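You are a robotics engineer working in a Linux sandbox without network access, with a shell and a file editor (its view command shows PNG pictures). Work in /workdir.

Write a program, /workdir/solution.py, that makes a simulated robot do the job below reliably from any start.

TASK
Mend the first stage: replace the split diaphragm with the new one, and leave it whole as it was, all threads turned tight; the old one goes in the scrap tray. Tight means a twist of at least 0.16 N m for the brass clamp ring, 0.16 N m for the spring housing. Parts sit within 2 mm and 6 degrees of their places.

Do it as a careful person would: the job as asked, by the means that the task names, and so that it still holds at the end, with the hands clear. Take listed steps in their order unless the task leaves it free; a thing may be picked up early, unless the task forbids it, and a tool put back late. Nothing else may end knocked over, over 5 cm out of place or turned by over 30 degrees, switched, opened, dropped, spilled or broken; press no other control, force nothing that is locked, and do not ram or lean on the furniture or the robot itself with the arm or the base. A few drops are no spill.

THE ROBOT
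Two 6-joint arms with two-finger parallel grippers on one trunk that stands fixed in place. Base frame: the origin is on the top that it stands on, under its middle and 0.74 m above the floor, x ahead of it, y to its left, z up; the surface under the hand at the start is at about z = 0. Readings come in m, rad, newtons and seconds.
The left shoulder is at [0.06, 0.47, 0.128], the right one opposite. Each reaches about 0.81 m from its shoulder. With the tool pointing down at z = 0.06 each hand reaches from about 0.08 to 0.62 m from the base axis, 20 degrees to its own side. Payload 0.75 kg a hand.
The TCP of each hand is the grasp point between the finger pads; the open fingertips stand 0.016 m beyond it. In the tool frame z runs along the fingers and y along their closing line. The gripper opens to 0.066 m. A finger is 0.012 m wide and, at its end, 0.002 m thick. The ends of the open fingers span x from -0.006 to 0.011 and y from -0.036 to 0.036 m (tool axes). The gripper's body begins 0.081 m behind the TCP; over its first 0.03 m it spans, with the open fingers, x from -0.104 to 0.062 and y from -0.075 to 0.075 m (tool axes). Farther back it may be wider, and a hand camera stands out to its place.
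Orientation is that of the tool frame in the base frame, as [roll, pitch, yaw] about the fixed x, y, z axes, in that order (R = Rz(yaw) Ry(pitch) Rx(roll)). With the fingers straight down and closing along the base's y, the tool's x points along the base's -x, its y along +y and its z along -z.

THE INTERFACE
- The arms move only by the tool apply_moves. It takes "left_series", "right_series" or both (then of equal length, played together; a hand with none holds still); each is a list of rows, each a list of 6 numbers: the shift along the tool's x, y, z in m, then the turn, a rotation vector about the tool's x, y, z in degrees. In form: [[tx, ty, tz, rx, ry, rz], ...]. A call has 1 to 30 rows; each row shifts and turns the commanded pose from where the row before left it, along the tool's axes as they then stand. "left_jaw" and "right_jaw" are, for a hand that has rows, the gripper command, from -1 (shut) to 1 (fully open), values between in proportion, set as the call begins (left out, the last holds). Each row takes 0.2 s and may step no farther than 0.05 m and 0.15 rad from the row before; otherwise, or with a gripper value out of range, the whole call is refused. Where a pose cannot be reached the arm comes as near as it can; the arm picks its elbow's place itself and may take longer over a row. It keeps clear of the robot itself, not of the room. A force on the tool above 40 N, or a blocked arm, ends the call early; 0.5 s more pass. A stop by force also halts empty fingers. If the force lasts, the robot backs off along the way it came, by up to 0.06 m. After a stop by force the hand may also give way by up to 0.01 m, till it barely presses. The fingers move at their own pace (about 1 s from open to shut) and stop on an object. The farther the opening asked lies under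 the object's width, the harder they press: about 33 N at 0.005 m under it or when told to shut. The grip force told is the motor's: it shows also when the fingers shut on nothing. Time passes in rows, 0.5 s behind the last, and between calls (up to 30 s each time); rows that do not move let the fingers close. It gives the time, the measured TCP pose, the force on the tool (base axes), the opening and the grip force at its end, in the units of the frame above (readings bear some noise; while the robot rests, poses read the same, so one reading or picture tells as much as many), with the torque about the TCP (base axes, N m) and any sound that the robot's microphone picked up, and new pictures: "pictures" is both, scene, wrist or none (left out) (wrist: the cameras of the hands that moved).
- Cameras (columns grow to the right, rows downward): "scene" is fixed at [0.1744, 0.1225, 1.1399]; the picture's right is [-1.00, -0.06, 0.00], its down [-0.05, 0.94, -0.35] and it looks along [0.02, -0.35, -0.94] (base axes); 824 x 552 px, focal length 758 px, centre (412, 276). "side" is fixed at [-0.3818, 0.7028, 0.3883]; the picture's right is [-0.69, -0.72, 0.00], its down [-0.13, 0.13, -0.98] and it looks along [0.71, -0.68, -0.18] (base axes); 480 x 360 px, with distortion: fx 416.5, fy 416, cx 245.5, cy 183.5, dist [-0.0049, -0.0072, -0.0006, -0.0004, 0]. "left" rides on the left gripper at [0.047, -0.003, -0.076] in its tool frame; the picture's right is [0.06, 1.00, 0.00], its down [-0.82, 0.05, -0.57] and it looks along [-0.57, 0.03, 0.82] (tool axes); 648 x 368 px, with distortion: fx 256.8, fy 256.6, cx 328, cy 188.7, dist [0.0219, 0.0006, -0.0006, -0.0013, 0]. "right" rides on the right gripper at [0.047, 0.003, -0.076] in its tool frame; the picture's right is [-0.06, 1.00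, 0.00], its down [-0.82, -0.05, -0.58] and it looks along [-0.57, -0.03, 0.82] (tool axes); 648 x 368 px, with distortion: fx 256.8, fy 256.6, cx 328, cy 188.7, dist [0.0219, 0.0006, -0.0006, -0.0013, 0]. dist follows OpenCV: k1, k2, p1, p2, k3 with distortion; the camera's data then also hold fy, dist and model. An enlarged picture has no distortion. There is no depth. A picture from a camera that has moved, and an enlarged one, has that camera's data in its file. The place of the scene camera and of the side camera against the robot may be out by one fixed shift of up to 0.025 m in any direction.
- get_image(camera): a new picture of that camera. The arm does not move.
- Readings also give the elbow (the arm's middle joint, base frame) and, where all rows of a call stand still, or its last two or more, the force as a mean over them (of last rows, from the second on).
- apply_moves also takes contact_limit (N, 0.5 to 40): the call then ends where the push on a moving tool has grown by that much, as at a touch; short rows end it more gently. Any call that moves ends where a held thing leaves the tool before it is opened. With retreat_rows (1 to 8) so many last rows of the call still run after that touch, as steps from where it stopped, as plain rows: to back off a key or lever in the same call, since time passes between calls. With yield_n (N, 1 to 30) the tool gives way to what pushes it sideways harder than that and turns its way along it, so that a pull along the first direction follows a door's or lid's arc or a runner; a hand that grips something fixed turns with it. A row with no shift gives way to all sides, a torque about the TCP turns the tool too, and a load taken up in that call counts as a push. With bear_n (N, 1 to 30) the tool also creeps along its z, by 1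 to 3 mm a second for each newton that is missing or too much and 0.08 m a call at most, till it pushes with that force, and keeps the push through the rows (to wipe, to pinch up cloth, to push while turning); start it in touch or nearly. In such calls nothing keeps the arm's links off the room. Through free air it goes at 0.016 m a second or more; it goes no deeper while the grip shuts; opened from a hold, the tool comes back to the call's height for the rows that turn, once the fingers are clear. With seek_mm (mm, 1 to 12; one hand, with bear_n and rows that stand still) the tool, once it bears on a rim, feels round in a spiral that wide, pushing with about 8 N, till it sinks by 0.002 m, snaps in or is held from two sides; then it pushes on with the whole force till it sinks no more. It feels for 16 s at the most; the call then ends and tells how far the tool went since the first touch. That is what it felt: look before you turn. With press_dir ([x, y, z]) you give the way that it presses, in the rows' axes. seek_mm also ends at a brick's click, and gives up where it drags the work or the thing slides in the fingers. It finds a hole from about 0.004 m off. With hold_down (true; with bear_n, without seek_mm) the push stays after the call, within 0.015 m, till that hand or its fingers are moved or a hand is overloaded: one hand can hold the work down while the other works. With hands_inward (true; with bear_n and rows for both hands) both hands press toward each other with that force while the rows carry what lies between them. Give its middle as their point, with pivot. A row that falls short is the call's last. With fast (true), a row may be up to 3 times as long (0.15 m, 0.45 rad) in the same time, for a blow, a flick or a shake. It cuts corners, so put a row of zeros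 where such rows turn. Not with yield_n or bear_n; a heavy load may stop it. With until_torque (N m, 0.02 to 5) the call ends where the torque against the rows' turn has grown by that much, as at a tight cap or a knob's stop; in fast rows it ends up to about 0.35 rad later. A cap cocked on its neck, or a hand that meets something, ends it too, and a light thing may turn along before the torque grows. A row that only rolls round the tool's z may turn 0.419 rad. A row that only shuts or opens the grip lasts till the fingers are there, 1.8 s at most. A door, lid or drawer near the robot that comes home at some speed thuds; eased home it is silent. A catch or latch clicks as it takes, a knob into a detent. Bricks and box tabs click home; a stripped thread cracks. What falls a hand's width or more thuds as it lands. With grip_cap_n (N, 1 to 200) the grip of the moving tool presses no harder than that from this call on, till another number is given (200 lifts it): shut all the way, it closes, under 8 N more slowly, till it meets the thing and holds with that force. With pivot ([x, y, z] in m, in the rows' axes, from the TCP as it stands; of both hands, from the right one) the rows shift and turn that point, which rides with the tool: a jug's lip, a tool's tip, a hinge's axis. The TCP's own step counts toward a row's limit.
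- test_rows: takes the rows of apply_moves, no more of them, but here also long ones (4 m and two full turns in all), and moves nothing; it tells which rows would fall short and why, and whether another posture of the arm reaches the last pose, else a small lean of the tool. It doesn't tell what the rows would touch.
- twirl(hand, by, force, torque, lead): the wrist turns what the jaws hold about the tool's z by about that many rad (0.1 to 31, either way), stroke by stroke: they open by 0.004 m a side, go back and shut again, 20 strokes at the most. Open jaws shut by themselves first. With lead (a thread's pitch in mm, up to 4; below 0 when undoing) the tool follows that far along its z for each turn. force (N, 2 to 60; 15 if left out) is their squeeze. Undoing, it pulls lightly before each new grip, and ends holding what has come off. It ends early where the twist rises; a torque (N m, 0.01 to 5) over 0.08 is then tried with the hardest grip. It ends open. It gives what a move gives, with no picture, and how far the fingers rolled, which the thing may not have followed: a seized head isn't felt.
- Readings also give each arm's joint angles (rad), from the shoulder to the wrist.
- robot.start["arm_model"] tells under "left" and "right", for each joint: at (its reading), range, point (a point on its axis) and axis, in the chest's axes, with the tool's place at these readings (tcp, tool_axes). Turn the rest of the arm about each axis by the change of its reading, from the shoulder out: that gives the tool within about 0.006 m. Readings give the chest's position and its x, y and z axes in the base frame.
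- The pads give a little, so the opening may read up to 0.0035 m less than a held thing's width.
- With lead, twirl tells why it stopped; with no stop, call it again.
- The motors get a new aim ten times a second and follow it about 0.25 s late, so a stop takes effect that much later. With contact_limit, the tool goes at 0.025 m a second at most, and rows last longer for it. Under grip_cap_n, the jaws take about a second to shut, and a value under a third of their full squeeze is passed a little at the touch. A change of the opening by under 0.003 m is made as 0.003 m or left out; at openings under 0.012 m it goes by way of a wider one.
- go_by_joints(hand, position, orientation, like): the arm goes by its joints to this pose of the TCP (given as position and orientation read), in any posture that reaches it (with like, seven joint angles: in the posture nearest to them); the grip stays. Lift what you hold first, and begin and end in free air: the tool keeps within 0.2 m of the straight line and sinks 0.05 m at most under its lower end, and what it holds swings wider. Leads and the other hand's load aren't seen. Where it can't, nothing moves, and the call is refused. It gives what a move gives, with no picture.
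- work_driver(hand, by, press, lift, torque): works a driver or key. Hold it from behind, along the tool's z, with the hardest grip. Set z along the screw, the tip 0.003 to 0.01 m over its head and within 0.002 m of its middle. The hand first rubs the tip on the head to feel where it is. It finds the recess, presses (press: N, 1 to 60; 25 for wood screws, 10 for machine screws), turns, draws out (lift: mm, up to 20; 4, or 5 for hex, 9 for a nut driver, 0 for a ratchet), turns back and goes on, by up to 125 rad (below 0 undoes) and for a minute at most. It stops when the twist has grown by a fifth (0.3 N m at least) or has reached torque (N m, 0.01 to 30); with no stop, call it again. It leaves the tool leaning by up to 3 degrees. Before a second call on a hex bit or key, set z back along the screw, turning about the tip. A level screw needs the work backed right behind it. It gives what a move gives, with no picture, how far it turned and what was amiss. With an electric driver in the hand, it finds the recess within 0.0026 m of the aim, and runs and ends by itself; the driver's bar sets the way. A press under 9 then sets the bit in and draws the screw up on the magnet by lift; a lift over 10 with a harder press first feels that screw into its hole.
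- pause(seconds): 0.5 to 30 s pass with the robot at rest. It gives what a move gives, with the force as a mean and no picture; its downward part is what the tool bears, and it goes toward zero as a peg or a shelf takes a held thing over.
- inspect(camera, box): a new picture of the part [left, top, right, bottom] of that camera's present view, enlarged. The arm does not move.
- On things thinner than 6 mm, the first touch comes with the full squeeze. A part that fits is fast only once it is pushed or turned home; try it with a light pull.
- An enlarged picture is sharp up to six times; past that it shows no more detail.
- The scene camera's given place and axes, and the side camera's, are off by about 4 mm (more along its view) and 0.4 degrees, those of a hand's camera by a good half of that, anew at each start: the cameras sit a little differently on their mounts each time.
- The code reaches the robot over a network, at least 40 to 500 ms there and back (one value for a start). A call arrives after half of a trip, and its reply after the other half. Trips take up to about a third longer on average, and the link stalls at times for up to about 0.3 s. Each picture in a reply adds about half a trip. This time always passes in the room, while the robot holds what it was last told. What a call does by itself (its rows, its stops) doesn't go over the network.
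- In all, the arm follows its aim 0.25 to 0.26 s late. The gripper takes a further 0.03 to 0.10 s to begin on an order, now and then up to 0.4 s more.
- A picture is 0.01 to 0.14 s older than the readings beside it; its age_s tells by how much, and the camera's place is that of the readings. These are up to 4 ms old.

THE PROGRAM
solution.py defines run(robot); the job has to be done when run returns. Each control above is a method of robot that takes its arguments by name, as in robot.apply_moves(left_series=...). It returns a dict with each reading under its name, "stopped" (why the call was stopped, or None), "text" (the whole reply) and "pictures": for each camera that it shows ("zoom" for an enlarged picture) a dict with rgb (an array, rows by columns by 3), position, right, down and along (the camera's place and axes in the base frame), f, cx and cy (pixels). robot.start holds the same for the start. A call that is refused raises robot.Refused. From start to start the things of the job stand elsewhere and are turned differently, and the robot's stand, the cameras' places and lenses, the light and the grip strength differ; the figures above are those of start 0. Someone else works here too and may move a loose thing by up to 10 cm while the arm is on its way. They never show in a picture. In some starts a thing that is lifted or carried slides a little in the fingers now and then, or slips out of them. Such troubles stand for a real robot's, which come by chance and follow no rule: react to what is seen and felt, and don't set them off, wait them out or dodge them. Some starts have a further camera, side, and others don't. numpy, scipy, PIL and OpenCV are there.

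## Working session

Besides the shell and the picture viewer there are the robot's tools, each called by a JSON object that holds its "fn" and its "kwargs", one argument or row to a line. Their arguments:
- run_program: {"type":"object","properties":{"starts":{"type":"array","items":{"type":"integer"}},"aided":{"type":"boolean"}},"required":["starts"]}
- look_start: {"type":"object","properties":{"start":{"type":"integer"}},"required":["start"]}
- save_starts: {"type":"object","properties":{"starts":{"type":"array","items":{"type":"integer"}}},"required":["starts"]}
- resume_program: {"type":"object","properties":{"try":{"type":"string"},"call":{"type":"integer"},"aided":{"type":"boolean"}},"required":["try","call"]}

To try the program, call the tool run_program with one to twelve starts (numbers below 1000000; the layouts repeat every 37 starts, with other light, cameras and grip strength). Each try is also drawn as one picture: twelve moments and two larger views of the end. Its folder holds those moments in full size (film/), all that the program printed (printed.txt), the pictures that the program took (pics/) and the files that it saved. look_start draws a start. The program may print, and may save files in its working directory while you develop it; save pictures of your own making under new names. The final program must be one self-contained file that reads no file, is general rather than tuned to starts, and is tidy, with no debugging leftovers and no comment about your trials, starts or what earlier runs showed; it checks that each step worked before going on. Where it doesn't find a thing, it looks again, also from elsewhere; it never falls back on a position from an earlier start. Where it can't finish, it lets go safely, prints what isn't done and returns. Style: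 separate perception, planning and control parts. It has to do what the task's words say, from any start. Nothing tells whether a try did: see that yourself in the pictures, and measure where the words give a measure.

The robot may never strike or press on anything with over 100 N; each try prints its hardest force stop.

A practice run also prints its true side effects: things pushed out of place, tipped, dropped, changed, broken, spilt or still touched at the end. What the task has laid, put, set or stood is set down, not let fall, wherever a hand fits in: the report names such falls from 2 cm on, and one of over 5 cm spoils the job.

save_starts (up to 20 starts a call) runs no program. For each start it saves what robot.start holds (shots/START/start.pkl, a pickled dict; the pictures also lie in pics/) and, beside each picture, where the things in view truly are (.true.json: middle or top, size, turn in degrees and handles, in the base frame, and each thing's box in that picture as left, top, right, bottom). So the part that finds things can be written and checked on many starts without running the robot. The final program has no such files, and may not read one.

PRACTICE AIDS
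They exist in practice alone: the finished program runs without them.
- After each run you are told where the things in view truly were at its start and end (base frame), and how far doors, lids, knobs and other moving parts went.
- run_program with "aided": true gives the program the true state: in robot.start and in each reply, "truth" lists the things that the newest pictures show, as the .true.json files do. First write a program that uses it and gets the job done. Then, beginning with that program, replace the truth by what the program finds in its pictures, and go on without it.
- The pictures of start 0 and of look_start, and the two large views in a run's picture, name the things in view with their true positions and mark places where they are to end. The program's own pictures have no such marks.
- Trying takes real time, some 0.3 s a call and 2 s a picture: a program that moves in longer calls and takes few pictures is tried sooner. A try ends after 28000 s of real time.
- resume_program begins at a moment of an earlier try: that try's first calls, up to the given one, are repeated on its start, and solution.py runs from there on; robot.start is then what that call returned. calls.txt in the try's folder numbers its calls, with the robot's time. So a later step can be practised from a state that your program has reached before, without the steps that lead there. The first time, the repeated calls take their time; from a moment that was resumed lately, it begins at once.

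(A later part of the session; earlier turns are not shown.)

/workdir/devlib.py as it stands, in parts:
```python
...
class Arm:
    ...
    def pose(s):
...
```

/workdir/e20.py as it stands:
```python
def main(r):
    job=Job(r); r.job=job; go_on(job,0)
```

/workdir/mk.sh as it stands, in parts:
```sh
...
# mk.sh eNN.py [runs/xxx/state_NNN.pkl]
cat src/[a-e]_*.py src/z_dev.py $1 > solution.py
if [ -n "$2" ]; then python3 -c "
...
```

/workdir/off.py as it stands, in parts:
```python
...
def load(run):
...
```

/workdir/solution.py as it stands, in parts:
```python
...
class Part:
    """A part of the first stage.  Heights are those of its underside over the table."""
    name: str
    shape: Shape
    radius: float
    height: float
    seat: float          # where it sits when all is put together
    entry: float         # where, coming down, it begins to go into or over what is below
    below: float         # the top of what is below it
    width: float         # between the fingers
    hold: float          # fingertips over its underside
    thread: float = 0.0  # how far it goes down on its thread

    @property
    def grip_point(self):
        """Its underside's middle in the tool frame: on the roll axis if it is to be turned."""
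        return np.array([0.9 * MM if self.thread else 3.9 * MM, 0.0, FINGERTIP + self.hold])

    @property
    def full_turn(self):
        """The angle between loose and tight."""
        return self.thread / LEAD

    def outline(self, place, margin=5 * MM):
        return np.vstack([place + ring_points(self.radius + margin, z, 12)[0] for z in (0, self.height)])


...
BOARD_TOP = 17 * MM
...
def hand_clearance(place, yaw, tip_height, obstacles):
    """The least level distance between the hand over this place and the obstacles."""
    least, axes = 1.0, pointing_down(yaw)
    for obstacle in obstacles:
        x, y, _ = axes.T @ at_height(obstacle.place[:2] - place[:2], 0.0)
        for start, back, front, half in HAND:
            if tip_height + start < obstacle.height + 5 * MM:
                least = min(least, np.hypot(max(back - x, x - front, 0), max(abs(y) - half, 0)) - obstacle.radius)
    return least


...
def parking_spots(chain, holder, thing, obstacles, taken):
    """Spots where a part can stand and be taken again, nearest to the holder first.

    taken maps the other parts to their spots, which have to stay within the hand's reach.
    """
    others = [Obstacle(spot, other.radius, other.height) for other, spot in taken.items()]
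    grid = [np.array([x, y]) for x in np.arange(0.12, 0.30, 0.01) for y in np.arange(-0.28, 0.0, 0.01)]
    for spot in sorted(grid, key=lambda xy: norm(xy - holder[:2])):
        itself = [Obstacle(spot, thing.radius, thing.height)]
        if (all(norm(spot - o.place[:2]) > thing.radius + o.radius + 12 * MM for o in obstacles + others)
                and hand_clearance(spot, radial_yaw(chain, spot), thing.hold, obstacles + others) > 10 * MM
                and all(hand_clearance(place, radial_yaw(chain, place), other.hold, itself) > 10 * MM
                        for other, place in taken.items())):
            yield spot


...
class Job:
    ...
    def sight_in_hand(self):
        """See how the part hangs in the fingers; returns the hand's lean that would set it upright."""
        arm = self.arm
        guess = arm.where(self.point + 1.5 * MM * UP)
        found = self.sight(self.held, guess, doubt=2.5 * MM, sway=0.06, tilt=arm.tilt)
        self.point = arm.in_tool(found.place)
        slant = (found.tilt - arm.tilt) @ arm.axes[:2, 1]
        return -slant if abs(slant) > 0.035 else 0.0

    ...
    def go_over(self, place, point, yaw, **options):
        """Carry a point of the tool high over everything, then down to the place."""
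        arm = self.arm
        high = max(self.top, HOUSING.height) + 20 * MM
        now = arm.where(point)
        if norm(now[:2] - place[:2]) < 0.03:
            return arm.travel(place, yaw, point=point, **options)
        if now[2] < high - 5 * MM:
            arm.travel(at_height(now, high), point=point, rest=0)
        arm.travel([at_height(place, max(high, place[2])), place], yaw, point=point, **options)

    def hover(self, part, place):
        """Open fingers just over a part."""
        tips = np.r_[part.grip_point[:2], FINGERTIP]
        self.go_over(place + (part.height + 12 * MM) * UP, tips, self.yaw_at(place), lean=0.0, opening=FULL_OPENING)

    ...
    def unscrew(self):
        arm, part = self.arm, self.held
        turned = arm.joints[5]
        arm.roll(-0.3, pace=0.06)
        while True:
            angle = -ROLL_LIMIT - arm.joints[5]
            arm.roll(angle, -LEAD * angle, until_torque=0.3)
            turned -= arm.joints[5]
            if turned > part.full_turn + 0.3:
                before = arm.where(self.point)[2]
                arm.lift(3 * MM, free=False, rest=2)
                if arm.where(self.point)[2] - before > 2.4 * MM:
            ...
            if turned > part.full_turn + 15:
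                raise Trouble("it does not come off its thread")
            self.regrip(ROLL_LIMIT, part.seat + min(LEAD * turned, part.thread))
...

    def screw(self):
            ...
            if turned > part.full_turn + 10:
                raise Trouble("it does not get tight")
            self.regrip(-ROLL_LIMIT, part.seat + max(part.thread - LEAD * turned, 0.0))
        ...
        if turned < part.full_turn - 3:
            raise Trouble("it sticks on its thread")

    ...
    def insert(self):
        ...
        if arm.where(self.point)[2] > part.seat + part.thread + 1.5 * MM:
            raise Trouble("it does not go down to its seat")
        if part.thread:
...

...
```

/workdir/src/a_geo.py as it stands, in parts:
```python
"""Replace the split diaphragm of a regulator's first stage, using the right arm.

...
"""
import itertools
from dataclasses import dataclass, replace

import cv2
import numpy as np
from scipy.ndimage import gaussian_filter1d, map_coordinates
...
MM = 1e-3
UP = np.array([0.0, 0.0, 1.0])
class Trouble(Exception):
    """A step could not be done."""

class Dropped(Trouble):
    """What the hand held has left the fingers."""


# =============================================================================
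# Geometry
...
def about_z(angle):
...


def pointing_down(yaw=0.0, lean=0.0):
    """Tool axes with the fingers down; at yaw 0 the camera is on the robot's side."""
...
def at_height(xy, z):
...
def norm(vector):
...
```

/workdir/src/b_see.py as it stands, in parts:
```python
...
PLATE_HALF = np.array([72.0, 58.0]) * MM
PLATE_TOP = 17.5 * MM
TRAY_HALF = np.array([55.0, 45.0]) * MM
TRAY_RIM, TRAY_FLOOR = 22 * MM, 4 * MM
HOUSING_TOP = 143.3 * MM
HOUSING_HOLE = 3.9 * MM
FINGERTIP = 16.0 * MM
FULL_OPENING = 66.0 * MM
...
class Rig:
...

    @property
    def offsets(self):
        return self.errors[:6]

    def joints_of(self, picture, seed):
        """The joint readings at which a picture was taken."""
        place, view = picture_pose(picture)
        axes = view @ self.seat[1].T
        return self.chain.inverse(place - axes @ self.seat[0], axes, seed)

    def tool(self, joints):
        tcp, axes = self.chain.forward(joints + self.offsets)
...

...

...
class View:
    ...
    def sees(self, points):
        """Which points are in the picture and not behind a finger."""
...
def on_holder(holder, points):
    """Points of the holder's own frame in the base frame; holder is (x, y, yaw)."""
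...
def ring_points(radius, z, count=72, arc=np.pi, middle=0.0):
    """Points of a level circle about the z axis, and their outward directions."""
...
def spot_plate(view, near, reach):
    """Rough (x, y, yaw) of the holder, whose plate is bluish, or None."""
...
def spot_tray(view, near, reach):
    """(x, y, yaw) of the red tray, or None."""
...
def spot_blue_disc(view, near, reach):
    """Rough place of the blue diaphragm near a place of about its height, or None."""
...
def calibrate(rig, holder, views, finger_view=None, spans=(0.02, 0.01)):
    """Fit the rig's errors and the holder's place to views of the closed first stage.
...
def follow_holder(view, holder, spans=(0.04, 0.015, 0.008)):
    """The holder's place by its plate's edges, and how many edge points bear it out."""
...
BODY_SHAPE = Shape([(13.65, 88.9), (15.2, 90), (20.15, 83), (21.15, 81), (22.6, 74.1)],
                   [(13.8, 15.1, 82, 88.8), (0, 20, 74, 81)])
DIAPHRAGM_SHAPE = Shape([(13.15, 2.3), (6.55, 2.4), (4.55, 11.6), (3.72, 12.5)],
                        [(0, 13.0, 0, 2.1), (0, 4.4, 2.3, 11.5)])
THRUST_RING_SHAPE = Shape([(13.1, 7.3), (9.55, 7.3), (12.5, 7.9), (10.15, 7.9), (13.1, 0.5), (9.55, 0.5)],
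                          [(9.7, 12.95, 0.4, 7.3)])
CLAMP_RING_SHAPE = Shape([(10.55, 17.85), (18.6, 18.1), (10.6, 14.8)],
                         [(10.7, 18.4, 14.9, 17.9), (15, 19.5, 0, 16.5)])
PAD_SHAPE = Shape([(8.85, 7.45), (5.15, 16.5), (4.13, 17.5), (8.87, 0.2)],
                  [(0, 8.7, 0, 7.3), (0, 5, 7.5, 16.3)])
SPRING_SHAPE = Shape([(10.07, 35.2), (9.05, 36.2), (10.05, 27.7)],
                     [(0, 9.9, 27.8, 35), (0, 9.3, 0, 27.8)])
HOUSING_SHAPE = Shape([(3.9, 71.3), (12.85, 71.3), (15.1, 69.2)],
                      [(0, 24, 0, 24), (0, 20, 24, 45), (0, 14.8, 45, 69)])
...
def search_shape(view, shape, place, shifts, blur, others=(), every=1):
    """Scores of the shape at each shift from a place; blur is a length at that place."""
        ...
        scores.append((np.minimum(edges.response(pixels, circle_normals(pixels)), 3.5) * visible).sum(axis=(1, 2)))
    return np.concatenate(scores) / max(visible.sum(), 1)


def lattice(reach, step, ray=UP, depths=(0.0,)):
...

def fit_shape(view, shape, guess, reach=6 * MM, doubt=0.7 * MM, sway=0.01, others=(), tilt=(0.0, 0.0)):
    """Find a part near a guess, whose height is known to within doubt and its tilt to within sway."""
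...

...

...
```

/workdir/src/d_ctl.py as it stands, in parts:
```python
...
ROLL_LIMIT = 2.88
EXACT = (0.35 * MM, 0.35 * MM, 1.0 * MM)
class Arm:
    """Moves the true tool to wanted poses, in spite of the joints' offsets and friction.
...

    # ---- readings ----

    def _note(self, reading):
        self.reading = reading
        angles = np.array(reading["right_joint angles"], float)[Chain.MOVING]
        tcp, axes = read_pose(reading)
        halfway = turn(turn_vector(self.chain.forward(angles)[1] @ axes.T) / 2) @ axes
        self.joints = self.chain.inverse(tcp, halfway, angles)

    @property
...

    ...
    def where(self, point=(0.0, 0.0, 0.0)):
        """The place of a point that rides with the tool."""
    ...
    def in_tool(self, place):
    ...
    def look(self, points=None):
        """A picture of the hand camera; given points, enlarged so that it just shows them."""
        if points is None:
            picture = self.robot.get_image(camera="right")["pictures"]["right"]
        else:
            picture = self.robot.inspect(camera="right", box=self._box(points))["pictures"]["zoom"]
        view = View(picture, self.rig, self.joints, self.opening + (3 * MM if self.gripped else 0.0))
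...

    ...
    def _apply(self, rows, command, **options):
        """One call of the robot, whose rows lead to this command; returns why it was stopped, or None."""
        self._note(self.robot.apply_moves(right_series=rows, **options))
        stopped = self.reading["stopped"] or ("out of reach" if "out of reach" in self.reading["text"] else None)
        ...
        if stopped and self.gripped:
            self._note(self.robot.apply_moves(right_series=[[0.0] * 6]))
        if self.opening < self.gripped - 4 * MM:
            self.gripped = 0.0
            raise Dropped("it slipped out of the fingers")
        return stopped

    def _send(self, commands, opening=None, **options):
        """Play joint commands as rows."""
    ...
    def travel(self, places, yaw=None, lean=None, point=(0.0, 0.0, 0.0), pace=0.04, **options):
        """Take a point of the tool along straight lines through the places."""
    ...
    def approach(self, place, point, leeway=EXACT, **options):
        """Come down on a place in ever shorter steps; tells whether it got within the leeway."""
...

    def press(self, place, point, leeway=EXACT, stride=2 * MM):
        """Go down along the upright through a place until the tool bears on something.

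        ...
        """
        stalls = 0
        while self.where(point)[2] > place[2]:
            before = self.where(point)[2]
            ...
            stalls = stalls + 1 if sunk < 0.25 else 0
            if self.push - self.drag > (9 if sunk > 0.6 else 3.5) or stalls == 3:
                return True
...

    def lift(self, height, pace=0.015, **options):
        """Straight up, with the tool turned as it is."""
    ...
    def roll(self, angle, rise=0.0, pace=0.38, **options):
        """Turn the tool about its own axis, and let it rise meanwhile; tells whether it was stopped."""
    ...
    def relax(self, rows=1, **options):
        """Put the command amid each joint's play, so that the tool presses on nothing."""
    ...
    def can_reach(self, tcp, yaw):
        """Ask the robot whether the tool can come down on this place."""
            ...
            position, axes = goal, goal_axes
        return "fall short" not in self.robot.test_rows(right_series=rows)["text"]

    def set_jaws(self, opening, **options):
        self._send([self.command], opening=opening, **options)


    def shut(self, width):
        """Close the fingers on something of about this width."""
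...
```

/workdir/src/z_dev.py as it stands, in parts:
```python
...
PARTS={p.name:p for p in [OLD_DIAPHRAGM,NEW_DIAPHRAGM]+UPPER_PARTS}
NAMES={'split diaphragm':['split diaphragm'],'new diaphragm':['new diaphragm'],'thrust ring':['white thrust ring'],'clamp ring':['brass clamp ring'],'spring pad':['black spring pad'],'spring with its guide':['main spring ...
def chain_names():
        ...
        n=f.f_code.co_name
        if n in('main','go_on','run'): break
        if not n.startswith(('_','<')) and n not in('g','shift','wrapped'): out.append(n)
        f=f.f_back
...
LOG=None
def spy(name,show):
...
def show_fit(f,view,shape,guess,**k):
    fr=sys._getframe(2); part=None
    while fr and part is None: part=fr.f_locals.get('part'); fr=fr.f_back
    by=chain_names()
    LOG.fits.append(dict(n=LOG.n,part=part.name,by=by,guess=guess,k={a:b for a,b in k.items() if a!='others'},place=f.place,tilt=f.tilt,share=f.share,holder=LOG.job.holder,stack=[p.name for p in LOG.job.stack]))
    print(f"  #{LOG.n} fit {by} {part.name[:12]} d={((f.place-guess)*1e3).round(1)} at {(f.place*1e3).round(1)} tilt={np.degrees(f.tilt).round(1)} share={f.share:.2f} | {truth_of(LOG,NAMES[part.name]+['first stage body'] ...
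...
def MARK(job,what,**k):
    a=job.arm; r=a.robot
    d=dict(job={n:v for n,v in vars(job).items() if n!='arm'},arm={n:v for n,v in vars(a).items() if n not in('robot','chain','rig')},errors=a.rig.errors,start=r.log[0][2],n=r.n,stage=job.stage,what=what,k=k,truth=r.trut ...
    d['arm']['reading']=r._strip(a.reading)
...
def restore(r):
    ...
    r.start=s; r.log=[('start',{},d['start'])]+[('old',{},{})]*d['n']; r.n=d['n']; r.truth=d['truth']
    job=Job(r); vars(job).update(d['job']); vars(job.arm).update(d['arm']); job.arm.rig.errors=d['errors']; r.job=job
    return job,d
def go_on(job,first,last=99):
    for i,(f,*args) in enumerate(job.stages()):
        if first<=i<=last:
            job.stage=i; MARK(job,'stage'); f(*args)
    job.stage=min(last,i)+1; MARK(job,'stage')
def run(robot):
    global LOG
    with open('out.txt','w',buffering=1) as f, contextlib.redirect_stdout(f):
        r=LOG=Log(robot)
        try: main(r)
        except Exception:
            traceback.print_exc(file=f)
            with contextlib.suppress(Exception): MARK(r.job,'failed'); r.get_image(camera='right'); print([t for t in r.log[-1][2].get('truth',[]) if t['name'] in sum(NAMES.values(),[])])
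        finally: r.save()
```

View /tmp/m.png

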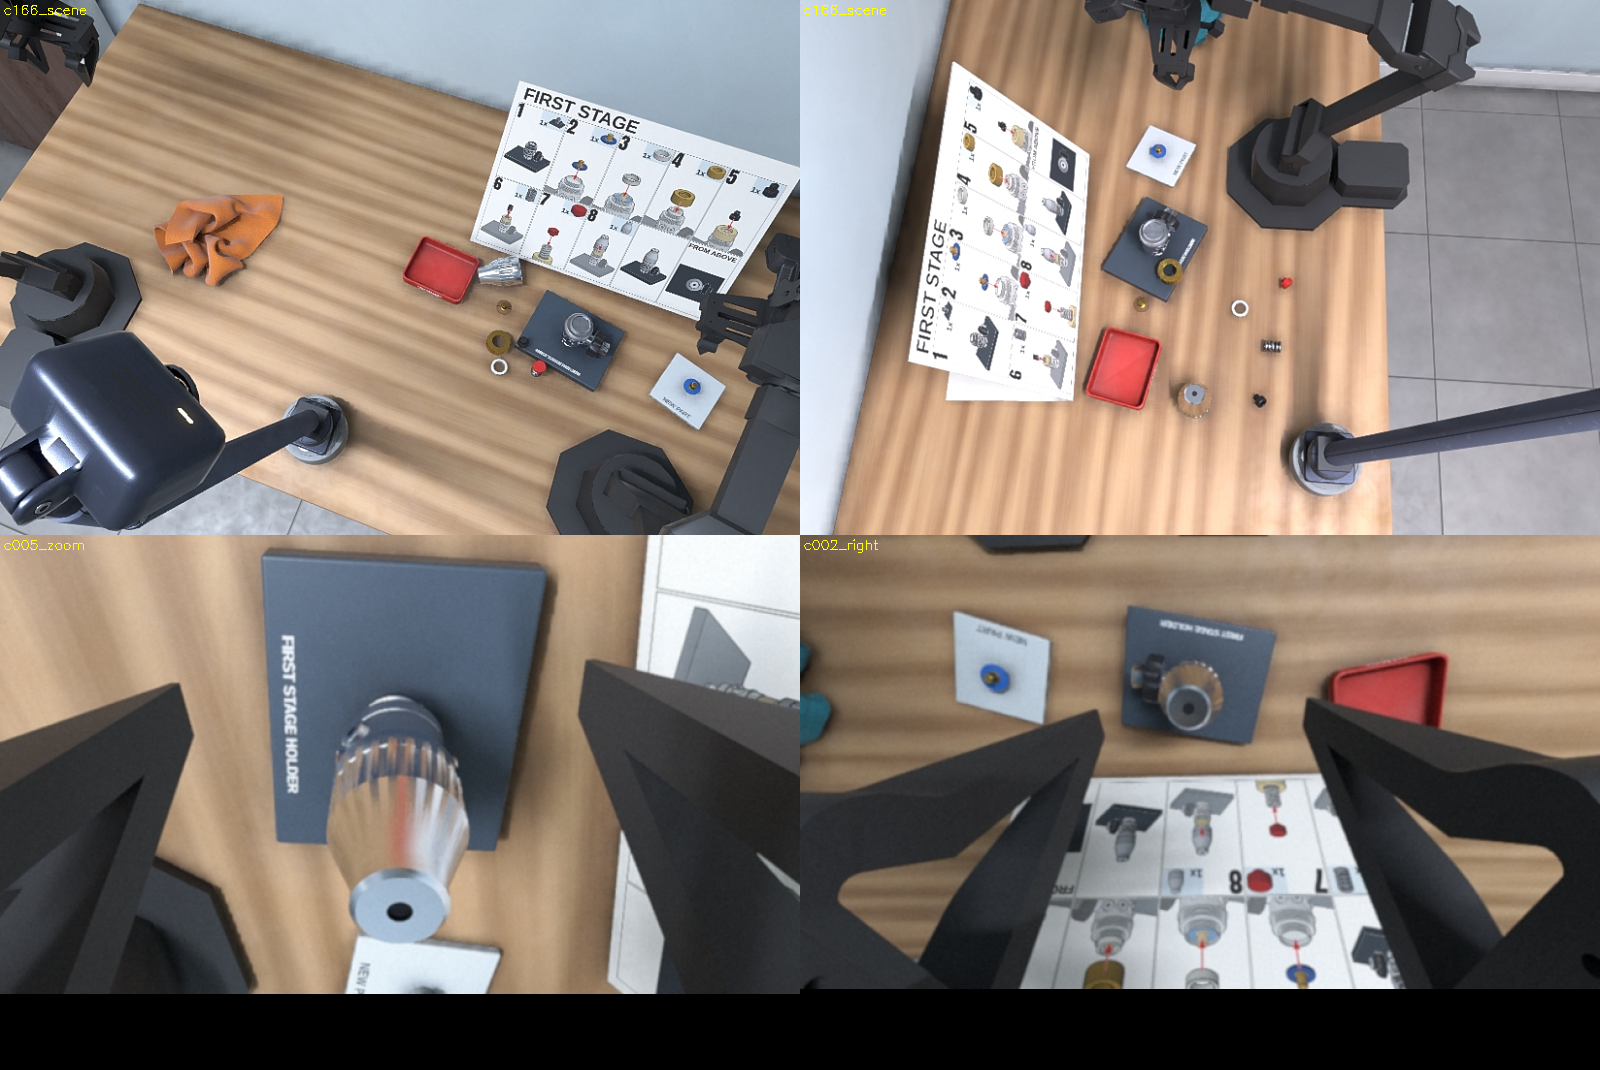

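```bash
cd /workdir && rm -rf src_v2 && cp -r src src_v2
cat > src/c_plan.py <<'E'


# =============================================================================
# Planning
# =============================================================================

@dataclass(frozen=True)
class Part:
    """A part of the first stage.  Heights are those of its underside over the table."""
    name: str
    shape: Shape
    radius: float
    height: float
    seat: float          # where it sits when all is put together
    entry: float         # where, coming down, it begins to go into or over what is below
    below: float         # the top of what is below it
    width: float         # between the fingers
    hold: float          # fingertips over its underside
    thread: float = 0.0  # how far it goes down on its thread

    @property
    def grip_point(self):
        """Its underside's middle in the tool frame: on the roll axis if it is to be turned."""
        return np.array([0.9 * MM if self.thread else 3.9 * MM, 0.0, FINGERTIP + self.hold])

    @property
    def full_turn(self):
        """The angle between loose and tight."""
        return self.thread / LEAD

    def outline(self, place, margin=5 * MM):
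        return np.vstack([place + ring_points(self.radius + margin, z, 12)[0] for z in (0, self.height)])


def part_in_mm(name, shape, *lengths):
    return Part(name, shape, *(length * MM for length in lengths))


LEAD = 1.5 * MM / (2 * np.pi)  # of both threads, per radian
OLD_DIAPHRAGM = part_in_mm("split diaphragm", DIAPHRAGM_SHAPE, 13, 13, 85, 90, 90, 8, 7.7)
NEW_DIAPHRAGM = replace(OLD_DIAPHRAGM, name="new diaphragm")
THRUST_RING = part_in_mm("thrust ring", THRUST_RING_SHAPE, 12.5, 8, 88, 90, 98, 25, 4.4)
CLAMP_RING = part_in_mm("clamp ring", CLAMP_RING_SHAPE, 19, 18, 82, 94, 98, 38, 3.0, 4.5)
PAD = part_in_mm("spring pad", PAD_SHAPE, 8.5, 18, 94, 100, 100, 10, 10.5)
SPRING = part_in_mm("spring with its guide", SPRING_SHAPE, 10, 36, 102, 112, 112, 18, 4.0)
HOUSING = part_in_mm("spring housing", HOUSING_SHAPE, 24, 71.3, 72.4, 100, 138, 48, 14.0, 6.0)
UPPER_PARTS = [THRUST_RING, CLAMP_RING, PAD, SPRING, HOUSING]
PARKING_ORDER = [SPRING, THRUST_RING, PAD, CLAMP_RING, HOUSING]

# The hand as boxes, each from a height over the fingertips up: height, tool x from, to, half y.
HAND = np.array([(0, -12, 16, 40), (20, -16, 22, 55), (45, -25, 30, 70),
                 (65, -30, 70, 78), (93, -107, 70, 78)]) * MM
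# From this line the arm looks down on the table: x, the range of y, z.
LOOKOUT_X, LOOKOUT_Y, LOOKOUT_Z = 0.27, (-0.62, -0.05), 0.27


@dataclass
class Obstacle:
    place: np.ndarray
    radius: float
    height: float


def hand_clearance(place, yaw, tip_height, obstacles):
    """The least level distance between the hand over this place and the obstacles."""
    least, axes = 1.0, pointing_down(yaw)
    for obstacle in obstacles:
        x, y, _ = axes.T @ at_height(obstacle.place[:2] - place[:2], 0.0)
        for start, back, front, half in HAND:
            if tip_height + start < obstacle.height + 2 * MM:
                least = min(least, np.hypot(max(back - x, x - front, 0), max(abs(y) - half, 0)) - obstacle.radius)
    return least


def lookouts(near):
    """Poses of the tool (place, lean) for looking round a place, each with the point that it looks at."""
    poses = []
    for y in np.unique(np.clip(near[1] + np.array([-0.17, 0.0, 0.17]), *LOOKOUT_Y)):
        for lean in (0.45, 0.1, -0.25):
            poses.append((np.array([LOOKOUT_X, y, LOOKOUT_Z]), lean, np.array([LOOKOUT_X + 0.03 - 0.3 * lean, y, 0.0])))
    return sorted(poses, key=lambda pose: norm(pose[2][:2] - near[:2]))


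def within(points, frame, half):
    """Which points lie over a level rectangle; frame is its (x, y, yaw)."""
    local = (points[..., :2] - frame[:2]) @ about_z(frame[2])[:2, :2]
    return np.all(np.abs(local) < half, axis=-1)


class Bench:
    """What is known of the things on the table, and where that leaves room."""

    def __init__(self, shoulder):
        self.shoulder = shoulder[:2]
        self.holder = self.tray = None               # (x, y, yaw)
        self.off_centre = np.zeros(2)                # the body's axis from the middle of the holder's plate
        self.stack = [OLD_DIAPHRAGM] + UPPER_PARTS   # what is on the body, from the bottom up
        self.undone = 0.0                            # how far the uppermost part is turned from tight
        self.places = {}                             # where the other parts were last
        self.spots = {}                              # where parts are to be parked

    @property
    def axis(self):
        return self.holder[:2] + self.off_centre

    @property
    def top(self):
        return max([OLD_DIAPHRAGM.below] + [self.height_of(part) + part.height for part in self.stack])

    def height_of(self, part):
        """Of the underside of a part on the body."""
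        return part.seat + (np.clip(LEAD * self.undone, 0.0, part.thread) if part is self.stack[-1] else 0.0)

    def holder_outline(self):
        corners = np.array([[1, 1, 0], [1, -1, 0], [-1, 1, 0], [-1, -1, 0]]) * np.r_[PLATE_HALF + 4 * MM, 0]
        return on_holder(self.holder, np.vstack([corners + PLATE_TOP * UP, ring_points(0.02, self.top, 8)[0]]))

    def standing_places(self, part, middle, reach):
        """A fine grid of the places round a point at which a lost part could stand."""
        points = at_height(middle, 0.0) + lattice(reach, 2 * MM)
        points[within(points, self.tray, TRAY_HALF), 2] = TRAY_FLOOR
        points[within(points, self.holder, PLATE_HALF), 2] = PLATE_TOP
        for thing in self.obstacles(part):
            points = points[np.linalg.norm(points[:, :2] - thing.place[:2], axis=1) > thing.radius + part.radius / 2]
        return points

    def obstacles(self, but):
        """What stands up from the table: the first stage, the robot itself and all loose parts but one."""
        return ([Obstacle(self.holder, 26 * MM, self.top), Obstacle(self.shoulder, 0.105, 0.12),
                 Obstacle(np.zeros(2), 0.09, 0.4)]
                + [Obstacle(place, part.radius, place[2] + part.height)
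                   for part, place in self.places.items() if part is not but])

    def usual_yaw(self, place):
        """The hand's turn at a place.

        The fingers close across the arm, the way in which it moves most exactly, except
        where the hand's body would then reach out to what stands beyond the holder.
        """
        if place[0] > self.holder[0] - 0.035 and abs(place[1] - self.holder[1]) > 0.1:
            return np.copysign(np.pi / 2, place[1] - self.holder[1])
        away = place[:2] - self.shoulder
        return float(np.arctan2(away[1], away[0]))

    def yaws_for(self, part, place):
        """The turns at which the hand has room to take a part from a place, the best first."""
        beyond = [Obstacle(np.array([self.holder[0] + 0.24, y]), 0.1, 0.2) for y in np.arange(-0.6, 0.0, 0.05)]
        obstacles, usual = self.obstacles(part) + beyond, self.usual_yaw(place)
        room = {yaw: min(hand_clearance(place, yaw, place[2] + part.hold, obstacles), 8 * MM)
                for yaw in usual + np.linspace(-2.4, 2.4, 17)}
        return sorted((yaw for yaw in room if room[yaw] > -5 * MM), key=lambda yaw: (-room[yaw], abs(yaw - usual)))

    def parking_spots(self, part):
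        """Spots where a part can stand and be taken again, nearest to the holder first.

        The other parts' spots have to stay within the hand's reach too.
        """
        taken = {other: spot for other, spot in self.spots.items() if other is not part}
        obstacles = (self.obstacles(part) + [Obstacle(spot, other.radius, other.height) for other, spot in taken.items()]
                     + [Obstacle(self.holder, 70 * MM, 0.075), Obstacle(self.holder, norm(PLATE_HALF), PLATE_TOP),
                        Obstacle(self.tray, 66 * MM, TRAY_RIM)])
        grid = [np.array([x, y, 0.0]) for x in np.arange(0.12, 0.30, 0.01) for y in np.arange(-0.28, 0.0, 0.01)]
        for spot in sorted(grid, key=lambda place: norm(place[:2] - self.holder[:2])):
            itself = [Obstacle(spot, part.radius, part.height)]
            if (all(norm(spot[:2] - thing.place[:2]) > part.radius + thing.radius + 12 * MM for thing in obstacles)
                    and hand_clearance(spot, self.usual_yaw(spot), part.hold - 3 * MM, obstacles) > 10 * MM
                    and all(hand_clearance(place, self.usual_yaw(place), other.hold - 3 * MM, itself) > 10 * MM
                            for other, place in taken.items())):
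                yield spot
E
cat > src/e_job.py <<'E'


# =============================================================================
# The job
# =============================================================================

TRIES = 4                 # for each step
SURE = 0.45               # share of a part's edges that have to be seen
TWIST = 0.35              # N m beyond the wrist's friction: the thread is then at its stop
WRIST_STIFFNESS = 10.0    # N m / rad
TCP = np.zeros(3)
LOOSELY = (2 * MM, 2 * MM, 1 * MM)


class Job:
    def __init__(self, robot):
        self.arm = Arm(robot)
        self.bench = Bench(self.arm.chain.points[0])
        self.held = self.point = None   # the part in the hand, and its underside's middle in the tool frame

    # ---- looking for things ----

    def look_round(self, near, reach=None):
        """Pictures of the table round a place, each with the point that it is aimed at."""
        for place, lean, aim in lookouts(near):
            self.go_over(place, TCP, 0.0, lean=lean)
            yield self.arm.look(aim + lattice(reach, reach) * [0.6, 1.0, 1.0] if reach else None), aim

    def survey(self):
        """Find the holder and the tray, learn the arm's errors on the way and choose where to park the parts."""
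        arm, bench, rig = self.arm, self.bench, self.arm.rig
        rig.errors = np.zeros(13)
        for view, aim in self.look_round(arm.where() + [0.0, 0.07, 0.0]):
            bench.holder = spot_plate(view, aim, 0.2)
            if bench.holder is not None:
                break
        else:
            raise Trouble("the first stage is not to be seen")
        bench.holder, _ = calibrate(rig, bench.holder, [view], spans=(0.08, 0.05, 0.03, 0.015))
        views = [arm.look(bench.holder_outline())]
        bench.holder, share = calibrate(rig, bench.holder, views)
        for yaw, back, height in ((-1.7, 0.10, 0.2), (1.7, 0.04, 0.2), (0.0, 0.025, 0.175)):
            if share < 0.35:
                raise Trouble("the pictures of the holder do not agree")
            arm.travel(at_height(bench.holder, height) - back * about_z(yaw)[:, 0], yaw, 0.0)
            views.append(arm.look(bench.holder_outline()))
            bench.holder, share = calibrate(rig, bench.holder, views, spans=(0.06, 0.03, 0.015, 0.008))
        arm.travel([at_height(bench.holder[:2] + [-0.03, 0.05], 0.185), [0.21, bench.holder[1] + 0.2, 0.17]], 0.0, 0.3)
        fingers = arm.look(arm.where() + np.array([[10, -40, 16], [-4, 40, 16]]) * MM @ arm.axes.T)
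        bench.holder, share = calibrate(rig, bench.holder, views, fingers, spans=(0.03, 0.015, 0.008))
        if share < 0.7:
            raise Trouble("the pictures of the holder do not agree")
        self.find_tray()
        for part in PARKING_ORDER:
            self.choose_spot(part)

    def find_tray(self):
        bench = self.bench
        for view, aim in self.look_round(bench.holder + [0.0, 0.2, 0.0] if bench.tray is None else bench.tray):
            tray = spot_tray(view, aim, 0.15)
            if tray is not None:
                bench.tray = tray
                return
        raise Trouble("the scrap tray is not to be seen")

    def check_holder(self):
        """Make sure of the holder's place from over it; if it has gone, find it before starting anew."""
        bench = self.bench
        holder, count = follow_holder(self.arm.look(bench.holder_outline()), bench.holder)
        if count >= 25:
            bench.holder = holder
            return
        for view, aim in self.look_round(bench.holder):
            holder = spot_plate(view, aim, 0.15)
            if holder is not None:
                bench.holder = follow_holder(view, holder)[0]
                break
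        raise Trouble("the holder was not where it had been")

    def search(self, part):
        """Places at which a loose part seems to stand, beginning with where it was last."""
        arm, bench = self.arm, self.bench
        last = bench.places.get(part)
        if last is not None:
            yield last
        for view, aim in self.look_round(bench.holder - [0.0, 0.17, 0.0] if last is None else last, 0.13):
            if part is NEW_DIAPHRAGM:
                guesses = [spot_blue_disc(view, at_height(aim, z), 0.15) for z in (BOARD_TOP, 0.0)]
            else:
                guesses = spot_standing(view, part.shape, bench.standing_places(part, aim, 0.13))
            for guess in guesses:
                if guess is not None:
                    found = fit_shape(arm.look(part.outline(guess)), part.shape, guess)
                    if found.share > SURE:
                        yield found.place

    def choose_spot(self, part):
        bench = self.bench
        for spot in bench.parking_spots(part):
            if self.arm.can_reach(spot + (FINGERTIP + part.hold) * UP, bench.usual_yaw(spot)):
                bench.spots[part] = spot
                return
        raise Trouble(f"there is no room to put the {part.name} down")

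    # ---- measuring from close by ----

    def sight(self, part, place, **doubts):
        """The part as it is seen near a place, or None."""
        found = fit_shape(self.arm.look(part.outline(place)), part.shape, place, **doubts)
        return found if found.share > SURE else None

    def sight_on_body(self, part, **doubts):
        bench = self.bench
        self.check_holder()
        others = [(BODY_SHAPE, at_height(bench.axis, 0.0))]
        others += [(other.shape, at_height(bench.axis, other.seat)) for other in bench.stack[:-1]]
        place = at_height(bench.axis, bench.height_of(part))
        return (self.sight(part, place, others=others, **doubts)
                or self.sight(part, place + 5 * MM * UP, others=others, doubt=2.5 * MM, sway=0.15))

    def sight_in_hand(self):
        """See how the part hangs in the fingers; returns the hand's lean that would set it upright."""
        arm = self.arm
        for lower in (-1.5 * MM, 6 * MM):
            found = self.sight(self.held, arm.where(self.point) - lower * UP, doubt=2.5 * MM, sway=0.06, tilt=arm.tilt)
            if found:
                self.point = arm.in_tool(found.place)
                slant = (found.tilt - arm.tilt) @ arm.axes[:2, 1]
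                return -slant if abs(slant) > 0.035 else 0.0
        raise Trouble("it is not to be seen between the fingers")

    def locate(self, part):
        """Bring the open hand over a part, wherever that is, and return its exact place."""
        arm, bench = self.arm, self.bench
        if part in bench.stack:
            self.hover(part, at_height(bench.axis, bench.top - part.height + 3 * MM), bench.usual_yaw(bench.axis))
            found = self.sight_on_body(part)
            if found:
                height = bench.height_of(part)
                return found.place if found.place[2] > height + 1.5 * MM else at_height(found.place, height)
            bench.stack.remove(part)
            bench.places[part] = at_height(bench.axis, 0.0)
        for place in self.search(part):
            grip = place + (FINGERTIP + part.hold) * UP
            yaw = next((yaw for yaw in bench.yaws_for(part, place) if arm.can_reach(grip, yaw)), None)
            if yaw is not None:
                self.hover(part, place, yaw)
                found = self.sight(part, place, reach=8 * MM)
                if found:
                    bench.places[part] = found.place
                    return found.place
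        raise Trouble("it is nowhere to be found standing within reach")

    # ---- handling ----

    def go_over(self, place, point, yaw, **options):
        """Carry a point of the tool high over everything, then down to the place."""
        arm = self.arm
        high = max(self.bench.top, HOUSING.height + PLATE_TOP) + 20 * MM + FINGERTIP - min(point[2], FINGERTIP)
        now = arm.where(point)
        if norm(now[:2] - place[:2]) < 0.03 and abs(yaw - arm.yaw) < 0.3:
            return arm.travel(place, yaw, point=point, **options)
        if now[2] < high - 5 * MM:
            arm.travel(at_height(now, high), point=point, rest=0)
        arm.travel([at_height(place, max(high, place[2])), place], yaw, point=point, **options)

    def hover(self, part, place, yaw):
        """Open fingers just over a part."""
        tips = np.r_[part.grip_point[:2], FINGERTIP]
        self.go_over(place + (part.height + 12 * MM) * UP, tips, yaw, lean=0.0, opening=FULL_OPENING)

    def grip(self, part, place, again=False):
        """Close the fingers on a part; again tells that they are round it already."""
        arm = self.arm
        leeway = np.array((0.7, 1.2, 1.5) if again else (0.6, 0.6, 1.0) if part.thread else (1.2, 0.8, 1.0)) * MM
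        for attempt in range(3):
            if attempt or not again:
                arm.travel(place + 8 * MM * UP, point=part.grip_point, pace=0.02, opening=part.width + 14 * MM)
            if arm.approach(place, part.grip_point, leeway):
                break
        else:
            raise Trouble("the hand does not come to rest where it should")
        point = arm.in_tool(place) * [1.0, 0.0, 1.0]
        if part.thread:
            arm.relax(opening=0.0)
        arm.shut(part.width)
        self.held, self.point = part, point

    def let_go(self):
        """Leave the part where it is, and the open fingers over it."""
        arm, part = self.arm, self.held
        arm.relax()
        arm.set_jaws(part.width + 14 * MM)
        self.held = None
        arm.lift(part.height - part.hold + 12 * MM)
        arm.set_jaws(FULL_OPENING)

    def pick(self, part):
        arm, bench = self.arm, self.bench
        self.grip(part, self.locate(part))
        on_body = part in bench.stack
        if on_body and part.thread:
            self.unscrew()
        if on_body:
            bench.stack.remove(part)
            bench.undone = 0.0
        bench.places.pop(part, None)
        start = arm.where(self.point)
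        arm.lift(12 * MM, pace=0.004)
        if on_body:
            arm.travel(at_height(start, part.below + 15 * MM), point=self.point, pace=0.015)

    def set_down(self, place):
        arm, bench, part = self.arm, self.bench, self.held
        self.go_over(place + 25 * MM * UP, self.point, bench.usual_yaw(place), lean=0.0)
        arm.travel(place + 5 * MM * UP, lean=self.sight_in_hand(), point=self.point, pace=0.01)
        touches = arm.press(arm.where(self.point) - 12 * MM * UP, self.point, LOOSELY)
        if not touches or arm.where(self.point)[2] > place[2] + 3 * MM:
            bench.spots.pop(part, None)
            raise Trouble("it does not come to stand where it was to")
        bench.places[part] = arm.where(self.point)
        self.let_go()
        if not self.sight(part, bench.places[part]):
            raise Trouble("it has not stayed where it was put")

    def park(self):
        if self.held not in self.bench.spots:
            self.find_tray()
            self.choose_spot(self.held)
        self.set_down(self.bench.spots[self.held])

    # ---- the threads ----

    def turn_part(self, angle, **options):
        """Turn the held part along its thread; tells whether the twist has stopped it."""
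        before = self.arm.roll_angle
        stopped = self.arm.roll(angle, -LEAD * angle, **options)
        self.bench.undone -= self.arm.roll_angle - before
        return stopped

    def regrip(self, roll_angle):
        """Let go of the threaded part, turn the wrist back and take the part anew."""
        arm, part = self.arm, self.held
        place = at_height(arm.where(self.point), self.bench.height_of(part))
        arm.relax(opening=part.width + 12 * MM)
        self.held = None
        arm.roll(roll_angle - arm.roll_angle)
        if norm(arm.tilt) > 0.018:
            arm.travel([place + 7 * MM * UP, place + 4 * MM * UP], lean=0.0, point=part.grip_point)
        found = self.sight(part, place, reach=3 * MM) or self.sight(part, place, doubt=2 * MM)
        if not found:
            raise Trouble("it is not to be seen on its thread")
        self.grip(part, found.place, again=True)

    def comes_off(self):
        """Try the held part with a light pull."""
        arm = self.arm
        before = arm.where(self.point)[2]
        arm.lift(3 * MM, free=False, rest=2)
        if arm.where(self.point)[2] - before > 2.4 * MM:
            return True
        arm.lift(before - arm.where(self.point)[2], free=False)
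        return False

    def unscrew(self):
        self.turn_part(-0.3, pace=0.06)
        for _ in range(9):
            self.turn_part(-ROLL_LIMIT - self.arm.roll_angle, until_torque=0.3)
            if self.bench.undone > self.held.full_turn + 0.3 and self.comes_off():
                return
            self.regrip(ROLL_LIMIT)
        raise Trouble("it does not come off its thread")

    def screw(self):
        """Run the part down its thread, more slowly near the end, and tighten it."""
        arm, bench = self.arm, self.bench
        bench.undone, idle = self.held.full_turn, []
        for _ in range(24):
            if arm.roll_angle > ROLL_LIMIT - 0.1:
                self.regrip(-ROLL_LIMIT)
            pace = 0.2 if bench.undone > 8.0 else 0.1
            stopped = self.turn_part(min(ROLL_LIMIT - arm.roll_angle, 29 * pace), pace=pace, until_torque=0.15)
            friction = np.median(idle) if idle else 0.1
            if (stopped or arm.twist > friction + 0.12) and self.tighten(friction):
                if bench.undone > 3.0:
                    raise Trouble("it sticks on its thread")
                bench.undone = 0.0
                return
            if bench.undone < -10.0:
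                break
            idle += [] if stopped else [arm.twist]
        bench.undone = self.held.full_turn
        raise Trouble("it does not get tight")

    def tighten(self, friction):
        """Turn on in small steps up to the thread's stop; returns False if the twist does not keep up."""
        arm, twist = self.arm, 0.0
        for count in range(30):
            if arm.roll_angle > ROLL_LIMIT:
                self.regrip(0.0)
            self.turn_part((TWIST + 0.2 - np.clip(twist, 0.0, TWIST)) / WRIST_STIFFNESS)
            twist = arm.twist - friction
            if twist > TWIST or (count > 4 and twist < 0.05):
                break
        return twist > TWIST

    # ---- putting a part in ----

    def lower_in(self):
        """Lower the held part into its place; if it catches, press more firmly, then try a little aside."""
        arm, bench, part = self.arm, self.bench, self.held
        for aside in (0.0, -0.8 * MM, 0.8 * MM):
            self.go_over(at_height(bench.axis, part.below + 20 * MM), self.point, bench.usual_yaw(bench.axis), lean=0.0)
            self.check_holder()
            lean = self.sight_in_hand()
            if part.thread and (lean or abs(self.point[0] - part.grip_point[0]) > 2 * MM):
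                self.park()
                raise Trouble("it had slid in the fingers")
            aim = bench.axis - aside * arm.axes[:2, 0]
            if lean or part.below > part.entry + 10 * MM:
                arm.travel([at_height(aim, part.below + 15 * MM), at_height(aim, part.entry + 15 * MM)],
                           lean=lean, point=self.point, pace=0.02)
            arm.approach(at_height(aim, part.entry + 3 * MM), self.point, np.array([0.45, 0.45, 2.5]) * MM)
            for firmly in (False, True):
                arm.press(at_height(aim, part.seat - 3 * MM), self.point, firmly=firmly)
                if arm.where(self.point)[2] < part.seat + part.thread + 1.5 * MM:
                    return
            arm.lift(part.below + 5 * MM - arm.where(self.point)[2], pace=0.006)
        raise Trouble("it does not go down to its seat")

    def centre(self):
        """Bring the held part, just clear of its seat, onto the body's axis."""
        arm = self.arm
        place = at_height(self.bench.axis, arm.where(self.point)[2] + 0.6 * MM)
        arm.approach(place, self.point, np.array([0.5, 0.5, 1.0]) * MM)

    def seated(self, part):
        """How far a part that sits level on its seat is off the body's axis."""
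        found = self.sight_on_body(part, doubt=1.5 * MM, sway=0.05)
        if not found or abs(found.place[2] - part.seat) > 1.6 * MM or norm(found.tilt) > 0.07:
            raise Trouble("it does not sit as it should")
        return found.place[:2] - self.bench.axis

    # ---- the steps ----

    def take_off(self, part):
        if not self.held:
            self.pick(part)
        self.park()

    def scrap(self, part):
        bench = self.bench
        if not self.held:
            self.pick(part)
        self.find_tray()
        self.set_down(at_height(bench.tray, TRAY_FLOOR) - [0.01, 0.0, 0.0])
        self.find_tray()
        if not within(bench.places[part], bench.tray, TRAY_HALF - part.radius):
            raise Trouble("it is not in the tray")

    def put_on(self, part):
        bench = self.bench
        if not self.held:
            self.pick(part)
        self.lower_in()
        bench.stack.append(part)
        self.screw() if part.thread else self.centre()
        self.let_go()
        offset = self.seated(part)
        for _ in range(0 if part.thread else 2):
            if norm(offset) > 1.1 * MM:
                self.grip(part, at_height(bench.axis + offset, part.seat))
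                self.centre()
                self.let_go()
                offset = self.seated(part)
        if norm(offset) > 1.9 * MM:
            raise Trouble("it sits off the middle")

    def steps(self):
        """What is to be done, in its order: (words, action)."""
        return ([("find the first stage and the scrap tray", self.survey)]
                + [(f"take off the {part.name}", partial(self.take_off, part)) for part in UPPER_PARTS[::-1]]
                + [("put the split diaphragm in the scrap tray", partial(self.scrap, OLD_DIAPHRAGM))]
                + [(f"fit the {part.name}", partial(self.put_on, part)) for part in [NEW_DIAPHRAGM] + UPPER_PARTS])

    # ---- when something goes wrong ----

    def attempt(self, words, action):
        """Do one step, trying anew from wherever a trouble has left things; tells whether it worked."""
        for _ in range(TRIES):
            try:
                action()
                return True
            except Trouble as trouble:
                print(f"Trying to {words}: {trouble}.")
                with suppress(Trouble):
                    self.recover()
        return False

    def recover(self):
        """Free the hand and raise it.  It keeps hold of a part that it carries."""
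        arm, bench, part = self.arm, self.bench, self.held
        if part and part not in bench.stack and not arm.gripped:
            if arm.opening > 3 * MM:
                return self.put_away()
            if norm(arm.where()[:2] - bench.axis) < 20 * MM:
                bench.stack.append(part)
                bench.undone = part.full_turn
            else:
                bench.places[part] = at_height(arm.where(self.point), 0.0)
            self.held = None
        if self.held in bench.stack or not self.held:
            self.held = None
            arm.relax(opening=arm.opening + 14 * MM)
        self.rise()

    def rise(self):
        arm = self.arm
        arm.relax()
        arm.lift(max(self.bench.top + 0.05 - arm.where()[2], 0.01))

    def put_away(self):
        """Feel the way down to a free spot with a part that may hang anyhow, and leave it there."""
        arm, bench, part = self.arm, self.bench, self.held
        spot = bench.spots.get(part, at_height(bench.tray, 0.0))
        longest = part.grip_point + part.height * UP
        self.rise()
        self.go_over(spot + 10 * MM * UP, longest, bench.usual_yaw(spot), lean=0.0)
        arm.press(spot + 2 * MM * UP, np.r_[longest[:2], FINGERTIP], LOOSELY)
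        bench.places[part] = spot
        self.let_go()

    def withdraw(self):
        """End with the hand empty and clear of everything."""
        with suppress(Trouble):
            if self.held:
                self.put_away()
            self.rise()
            self.arm.lift(0.06)


def run(robot):
    job = Job(robot)
    steps = job.steps()
    while steps and job.attempt(*steps[0]):
        steps.pop(0)
    job.withdraw()
    print("Not done: " + "; ".join(words for words, _ in steps) + "." if steps else "The first stage is mended.")
E
python3 - <<'E'
import re
def sub(path,a,b,cnt=1):
    s=open(path).read(); assert a in s,(path,a); open(path,'w').write(s.replace(a,b,cnt))
sub('src/a_geo.py','import itertools\nfrom dataclasses import dataclass, replace\n','import itertools\nfrom contextlib import suppress\nfrom dataclasses import dataclass, replace\nfrom functools import partial\n')
sub('src/a_geo.py','''class Dropped(Trouble):
    """What the hand held has left the fingers."""


''','')
sub('src/b_see.py','TRAY_RIM, TRAY_FLOOR = 22 * MM, 4 * MM\n','TRAY_RIM, TRAY_FLOOR = 22 * MM, 4 * MM\nBOARD_TOP = 17 * MM\n')
sub('src/b_see.py','return np.concatenate(scores) / max(visible.sum(), 1)','return np.concatenate(scores) / max(visible.sum(), 30)')
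sub('src/b_see.py','''def fit_shape(view''','''def spot_standing(view, shape, places):
    """The few among these places at which a part of this shape most clearly seems to stand."""
    places = places[view.sees(places)]
    tiles = np.unique(np.floor(places / 0.04), axis=0, return_inverse=True)[1].ravel()
    scores = np.zeros(len(places))
    for tile in np.unique(tiles):
        some = places[tiles == tile]
        middle = some.mean(axis=0)
        scores[tiles == tile] = search_shape(view, shape, middle, some - middle, 1.0 * MM, every=2)
    best = []
    while len(best) < 3 and np.any(scores > 0.5):
        best.append(places[scores.argmax()])
        scores[np.linalg.norm(places - best[-1], axis=1) < 15 * MM] = 0.0
    return best


def fit_shape(view''')
p='src/d_ctl.py'
sub(p,'''    @property
    def axes(self):''','''    @property
    def twist(self):
        """The torque with which the tool turns clockwise, with the wrist's friction in it."""
        return self.reading["right_torque"][2]

    @property
    def roll_angle(self):
        return self.joints[5]

    @property
    def axes(self):''')
sub(p,'''    # ---- readings ----

''','''    # ---- readings ----

    def _call(self, control, **arguments):
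        try:
            return getattr(self.robot, control)(**arguments)
        except self.robot.Refused as refusal:
            raise Trouble(f"the robot refused a call: {refusal}") from refusal

''')
sub(p,'self.robot.get_image(camera="right")','self._call("get_image", camera="right")')
sub(p,'self.robot.inspect(camera="right", box','self._call("inspect", camera="right", box')
sub(p,'self.robot.apply_moves(right_series=rows, **options)','self._call("apply_moves", right_series=rows, **options)')
sub(p,'self.robot.apply_moves(right_series=[[0.0] * 6])','self._call("apply_moves", right_series=[[0.0] * 6])')
sub(p,'self.robot.test_rows(right_series=rows)','self._call("test_rows", right_series=rows)')
sub(p,'raise Dropped("it slipped','raise Trouble("it slipped')
sub(p,'def press(self, place, point, leeway=EXACT, stride=2 * MM):','def press(self, place, point, leeway=EXACT, firmly=False):')
sub(p,'        stalls = 0\n','        stalls, stride = 0, 2 * MM\n')
sub(p,'if self.push - self.drag > (9 if sunk > 0.6 else 3.5) or stalls == 3:','if self.push - self.drag > (14 if firmly else 9 if sunk > 0.6 else 3.5) or stalls == 3:')
sub(p,'''        self._send([self.command], opening=opening, **options)


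''','''        self._send([self.command], opening=opening, **options)

''')
p='src/z_dev.py'
sub(p,"holder=LOG.job.holder,stack=[p.name for p in LOG.job.stack]","holder=LOG.job.bench.holder,stack=[p.name for p in LOG.job.bench.stack]")
sub(p,"if n in('main','go_on','run'): break","if n in('main','go_on','run','attempt'): break")
sub(p,"if not n.startswith(('_','<')) and n not in('g','shift','wrapped')","if not n.startswith(('_','<')) and n not in('g','shift','wrapped','turn_part')")
sub(p,"    while fr and part is None: part=fr.f_locals.get('part'); fr=fr.f_back","    while fr and part is None: part=fr.f_locals.get('part'); fr=fr.f_back")
sub(p,"d=dict(job={n:v for n,v in vars(job).items() if n!='arm'},","d=dict(job={n:v for n,v in vars(job).items() if n not in('arm','bench')},bench=vars(job.bench),")
sub(p,"vars(job).update(d['job']);","vars(job).update(d['job']); vars(job.bench).update(d['bench']);")
s=open(p).read()
a=s.index('def go_on('); b=s.index('def run(')
s=s[:a]+'''def go_on(job,first,last=99):
    for i,(words,action) in enumerate(job.steps()):
        if first<=i<=last:
            job.stage=i; MARK(job,'stage')
            if not job.attempt(words,action): print('GAVE UP',words); MARK(job,'gaveup'); break
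    else: print('ALL DONE')
    job.withdraw(); job.arm.robot.get_image(camera='scene')
_recover=Job.recover
def recover(job):
    MARK(job,'trouble'); _recover(job)
Job.recover=recover
spy('spot_standing',lambda o,*a,**k: print(f'  #{LOG.n} standing {[(p*1e3).round().tolist() for p in o]}'))
'''+s[b:]
open(p,'w').write(s)
E
./mk.sh e20.py; python3 -m pyflakes solution.py 2>/dev/null | head; python3 - <<'E'
import pickle
L=pickle.load(open('/workdir/runs/023_start0/log.pkl','rb')); print(L[0][2]['arm_model']['right']['range'])
E
```

```text
[[-3.05433, 3.05433], [-1.81514, 1.22173], [0.0, 0.0], [0.03491, 3.10669], [-3.05433, 3.05433], [-1.8326, 2.19911], [-3.05433, 3.05433]]
```

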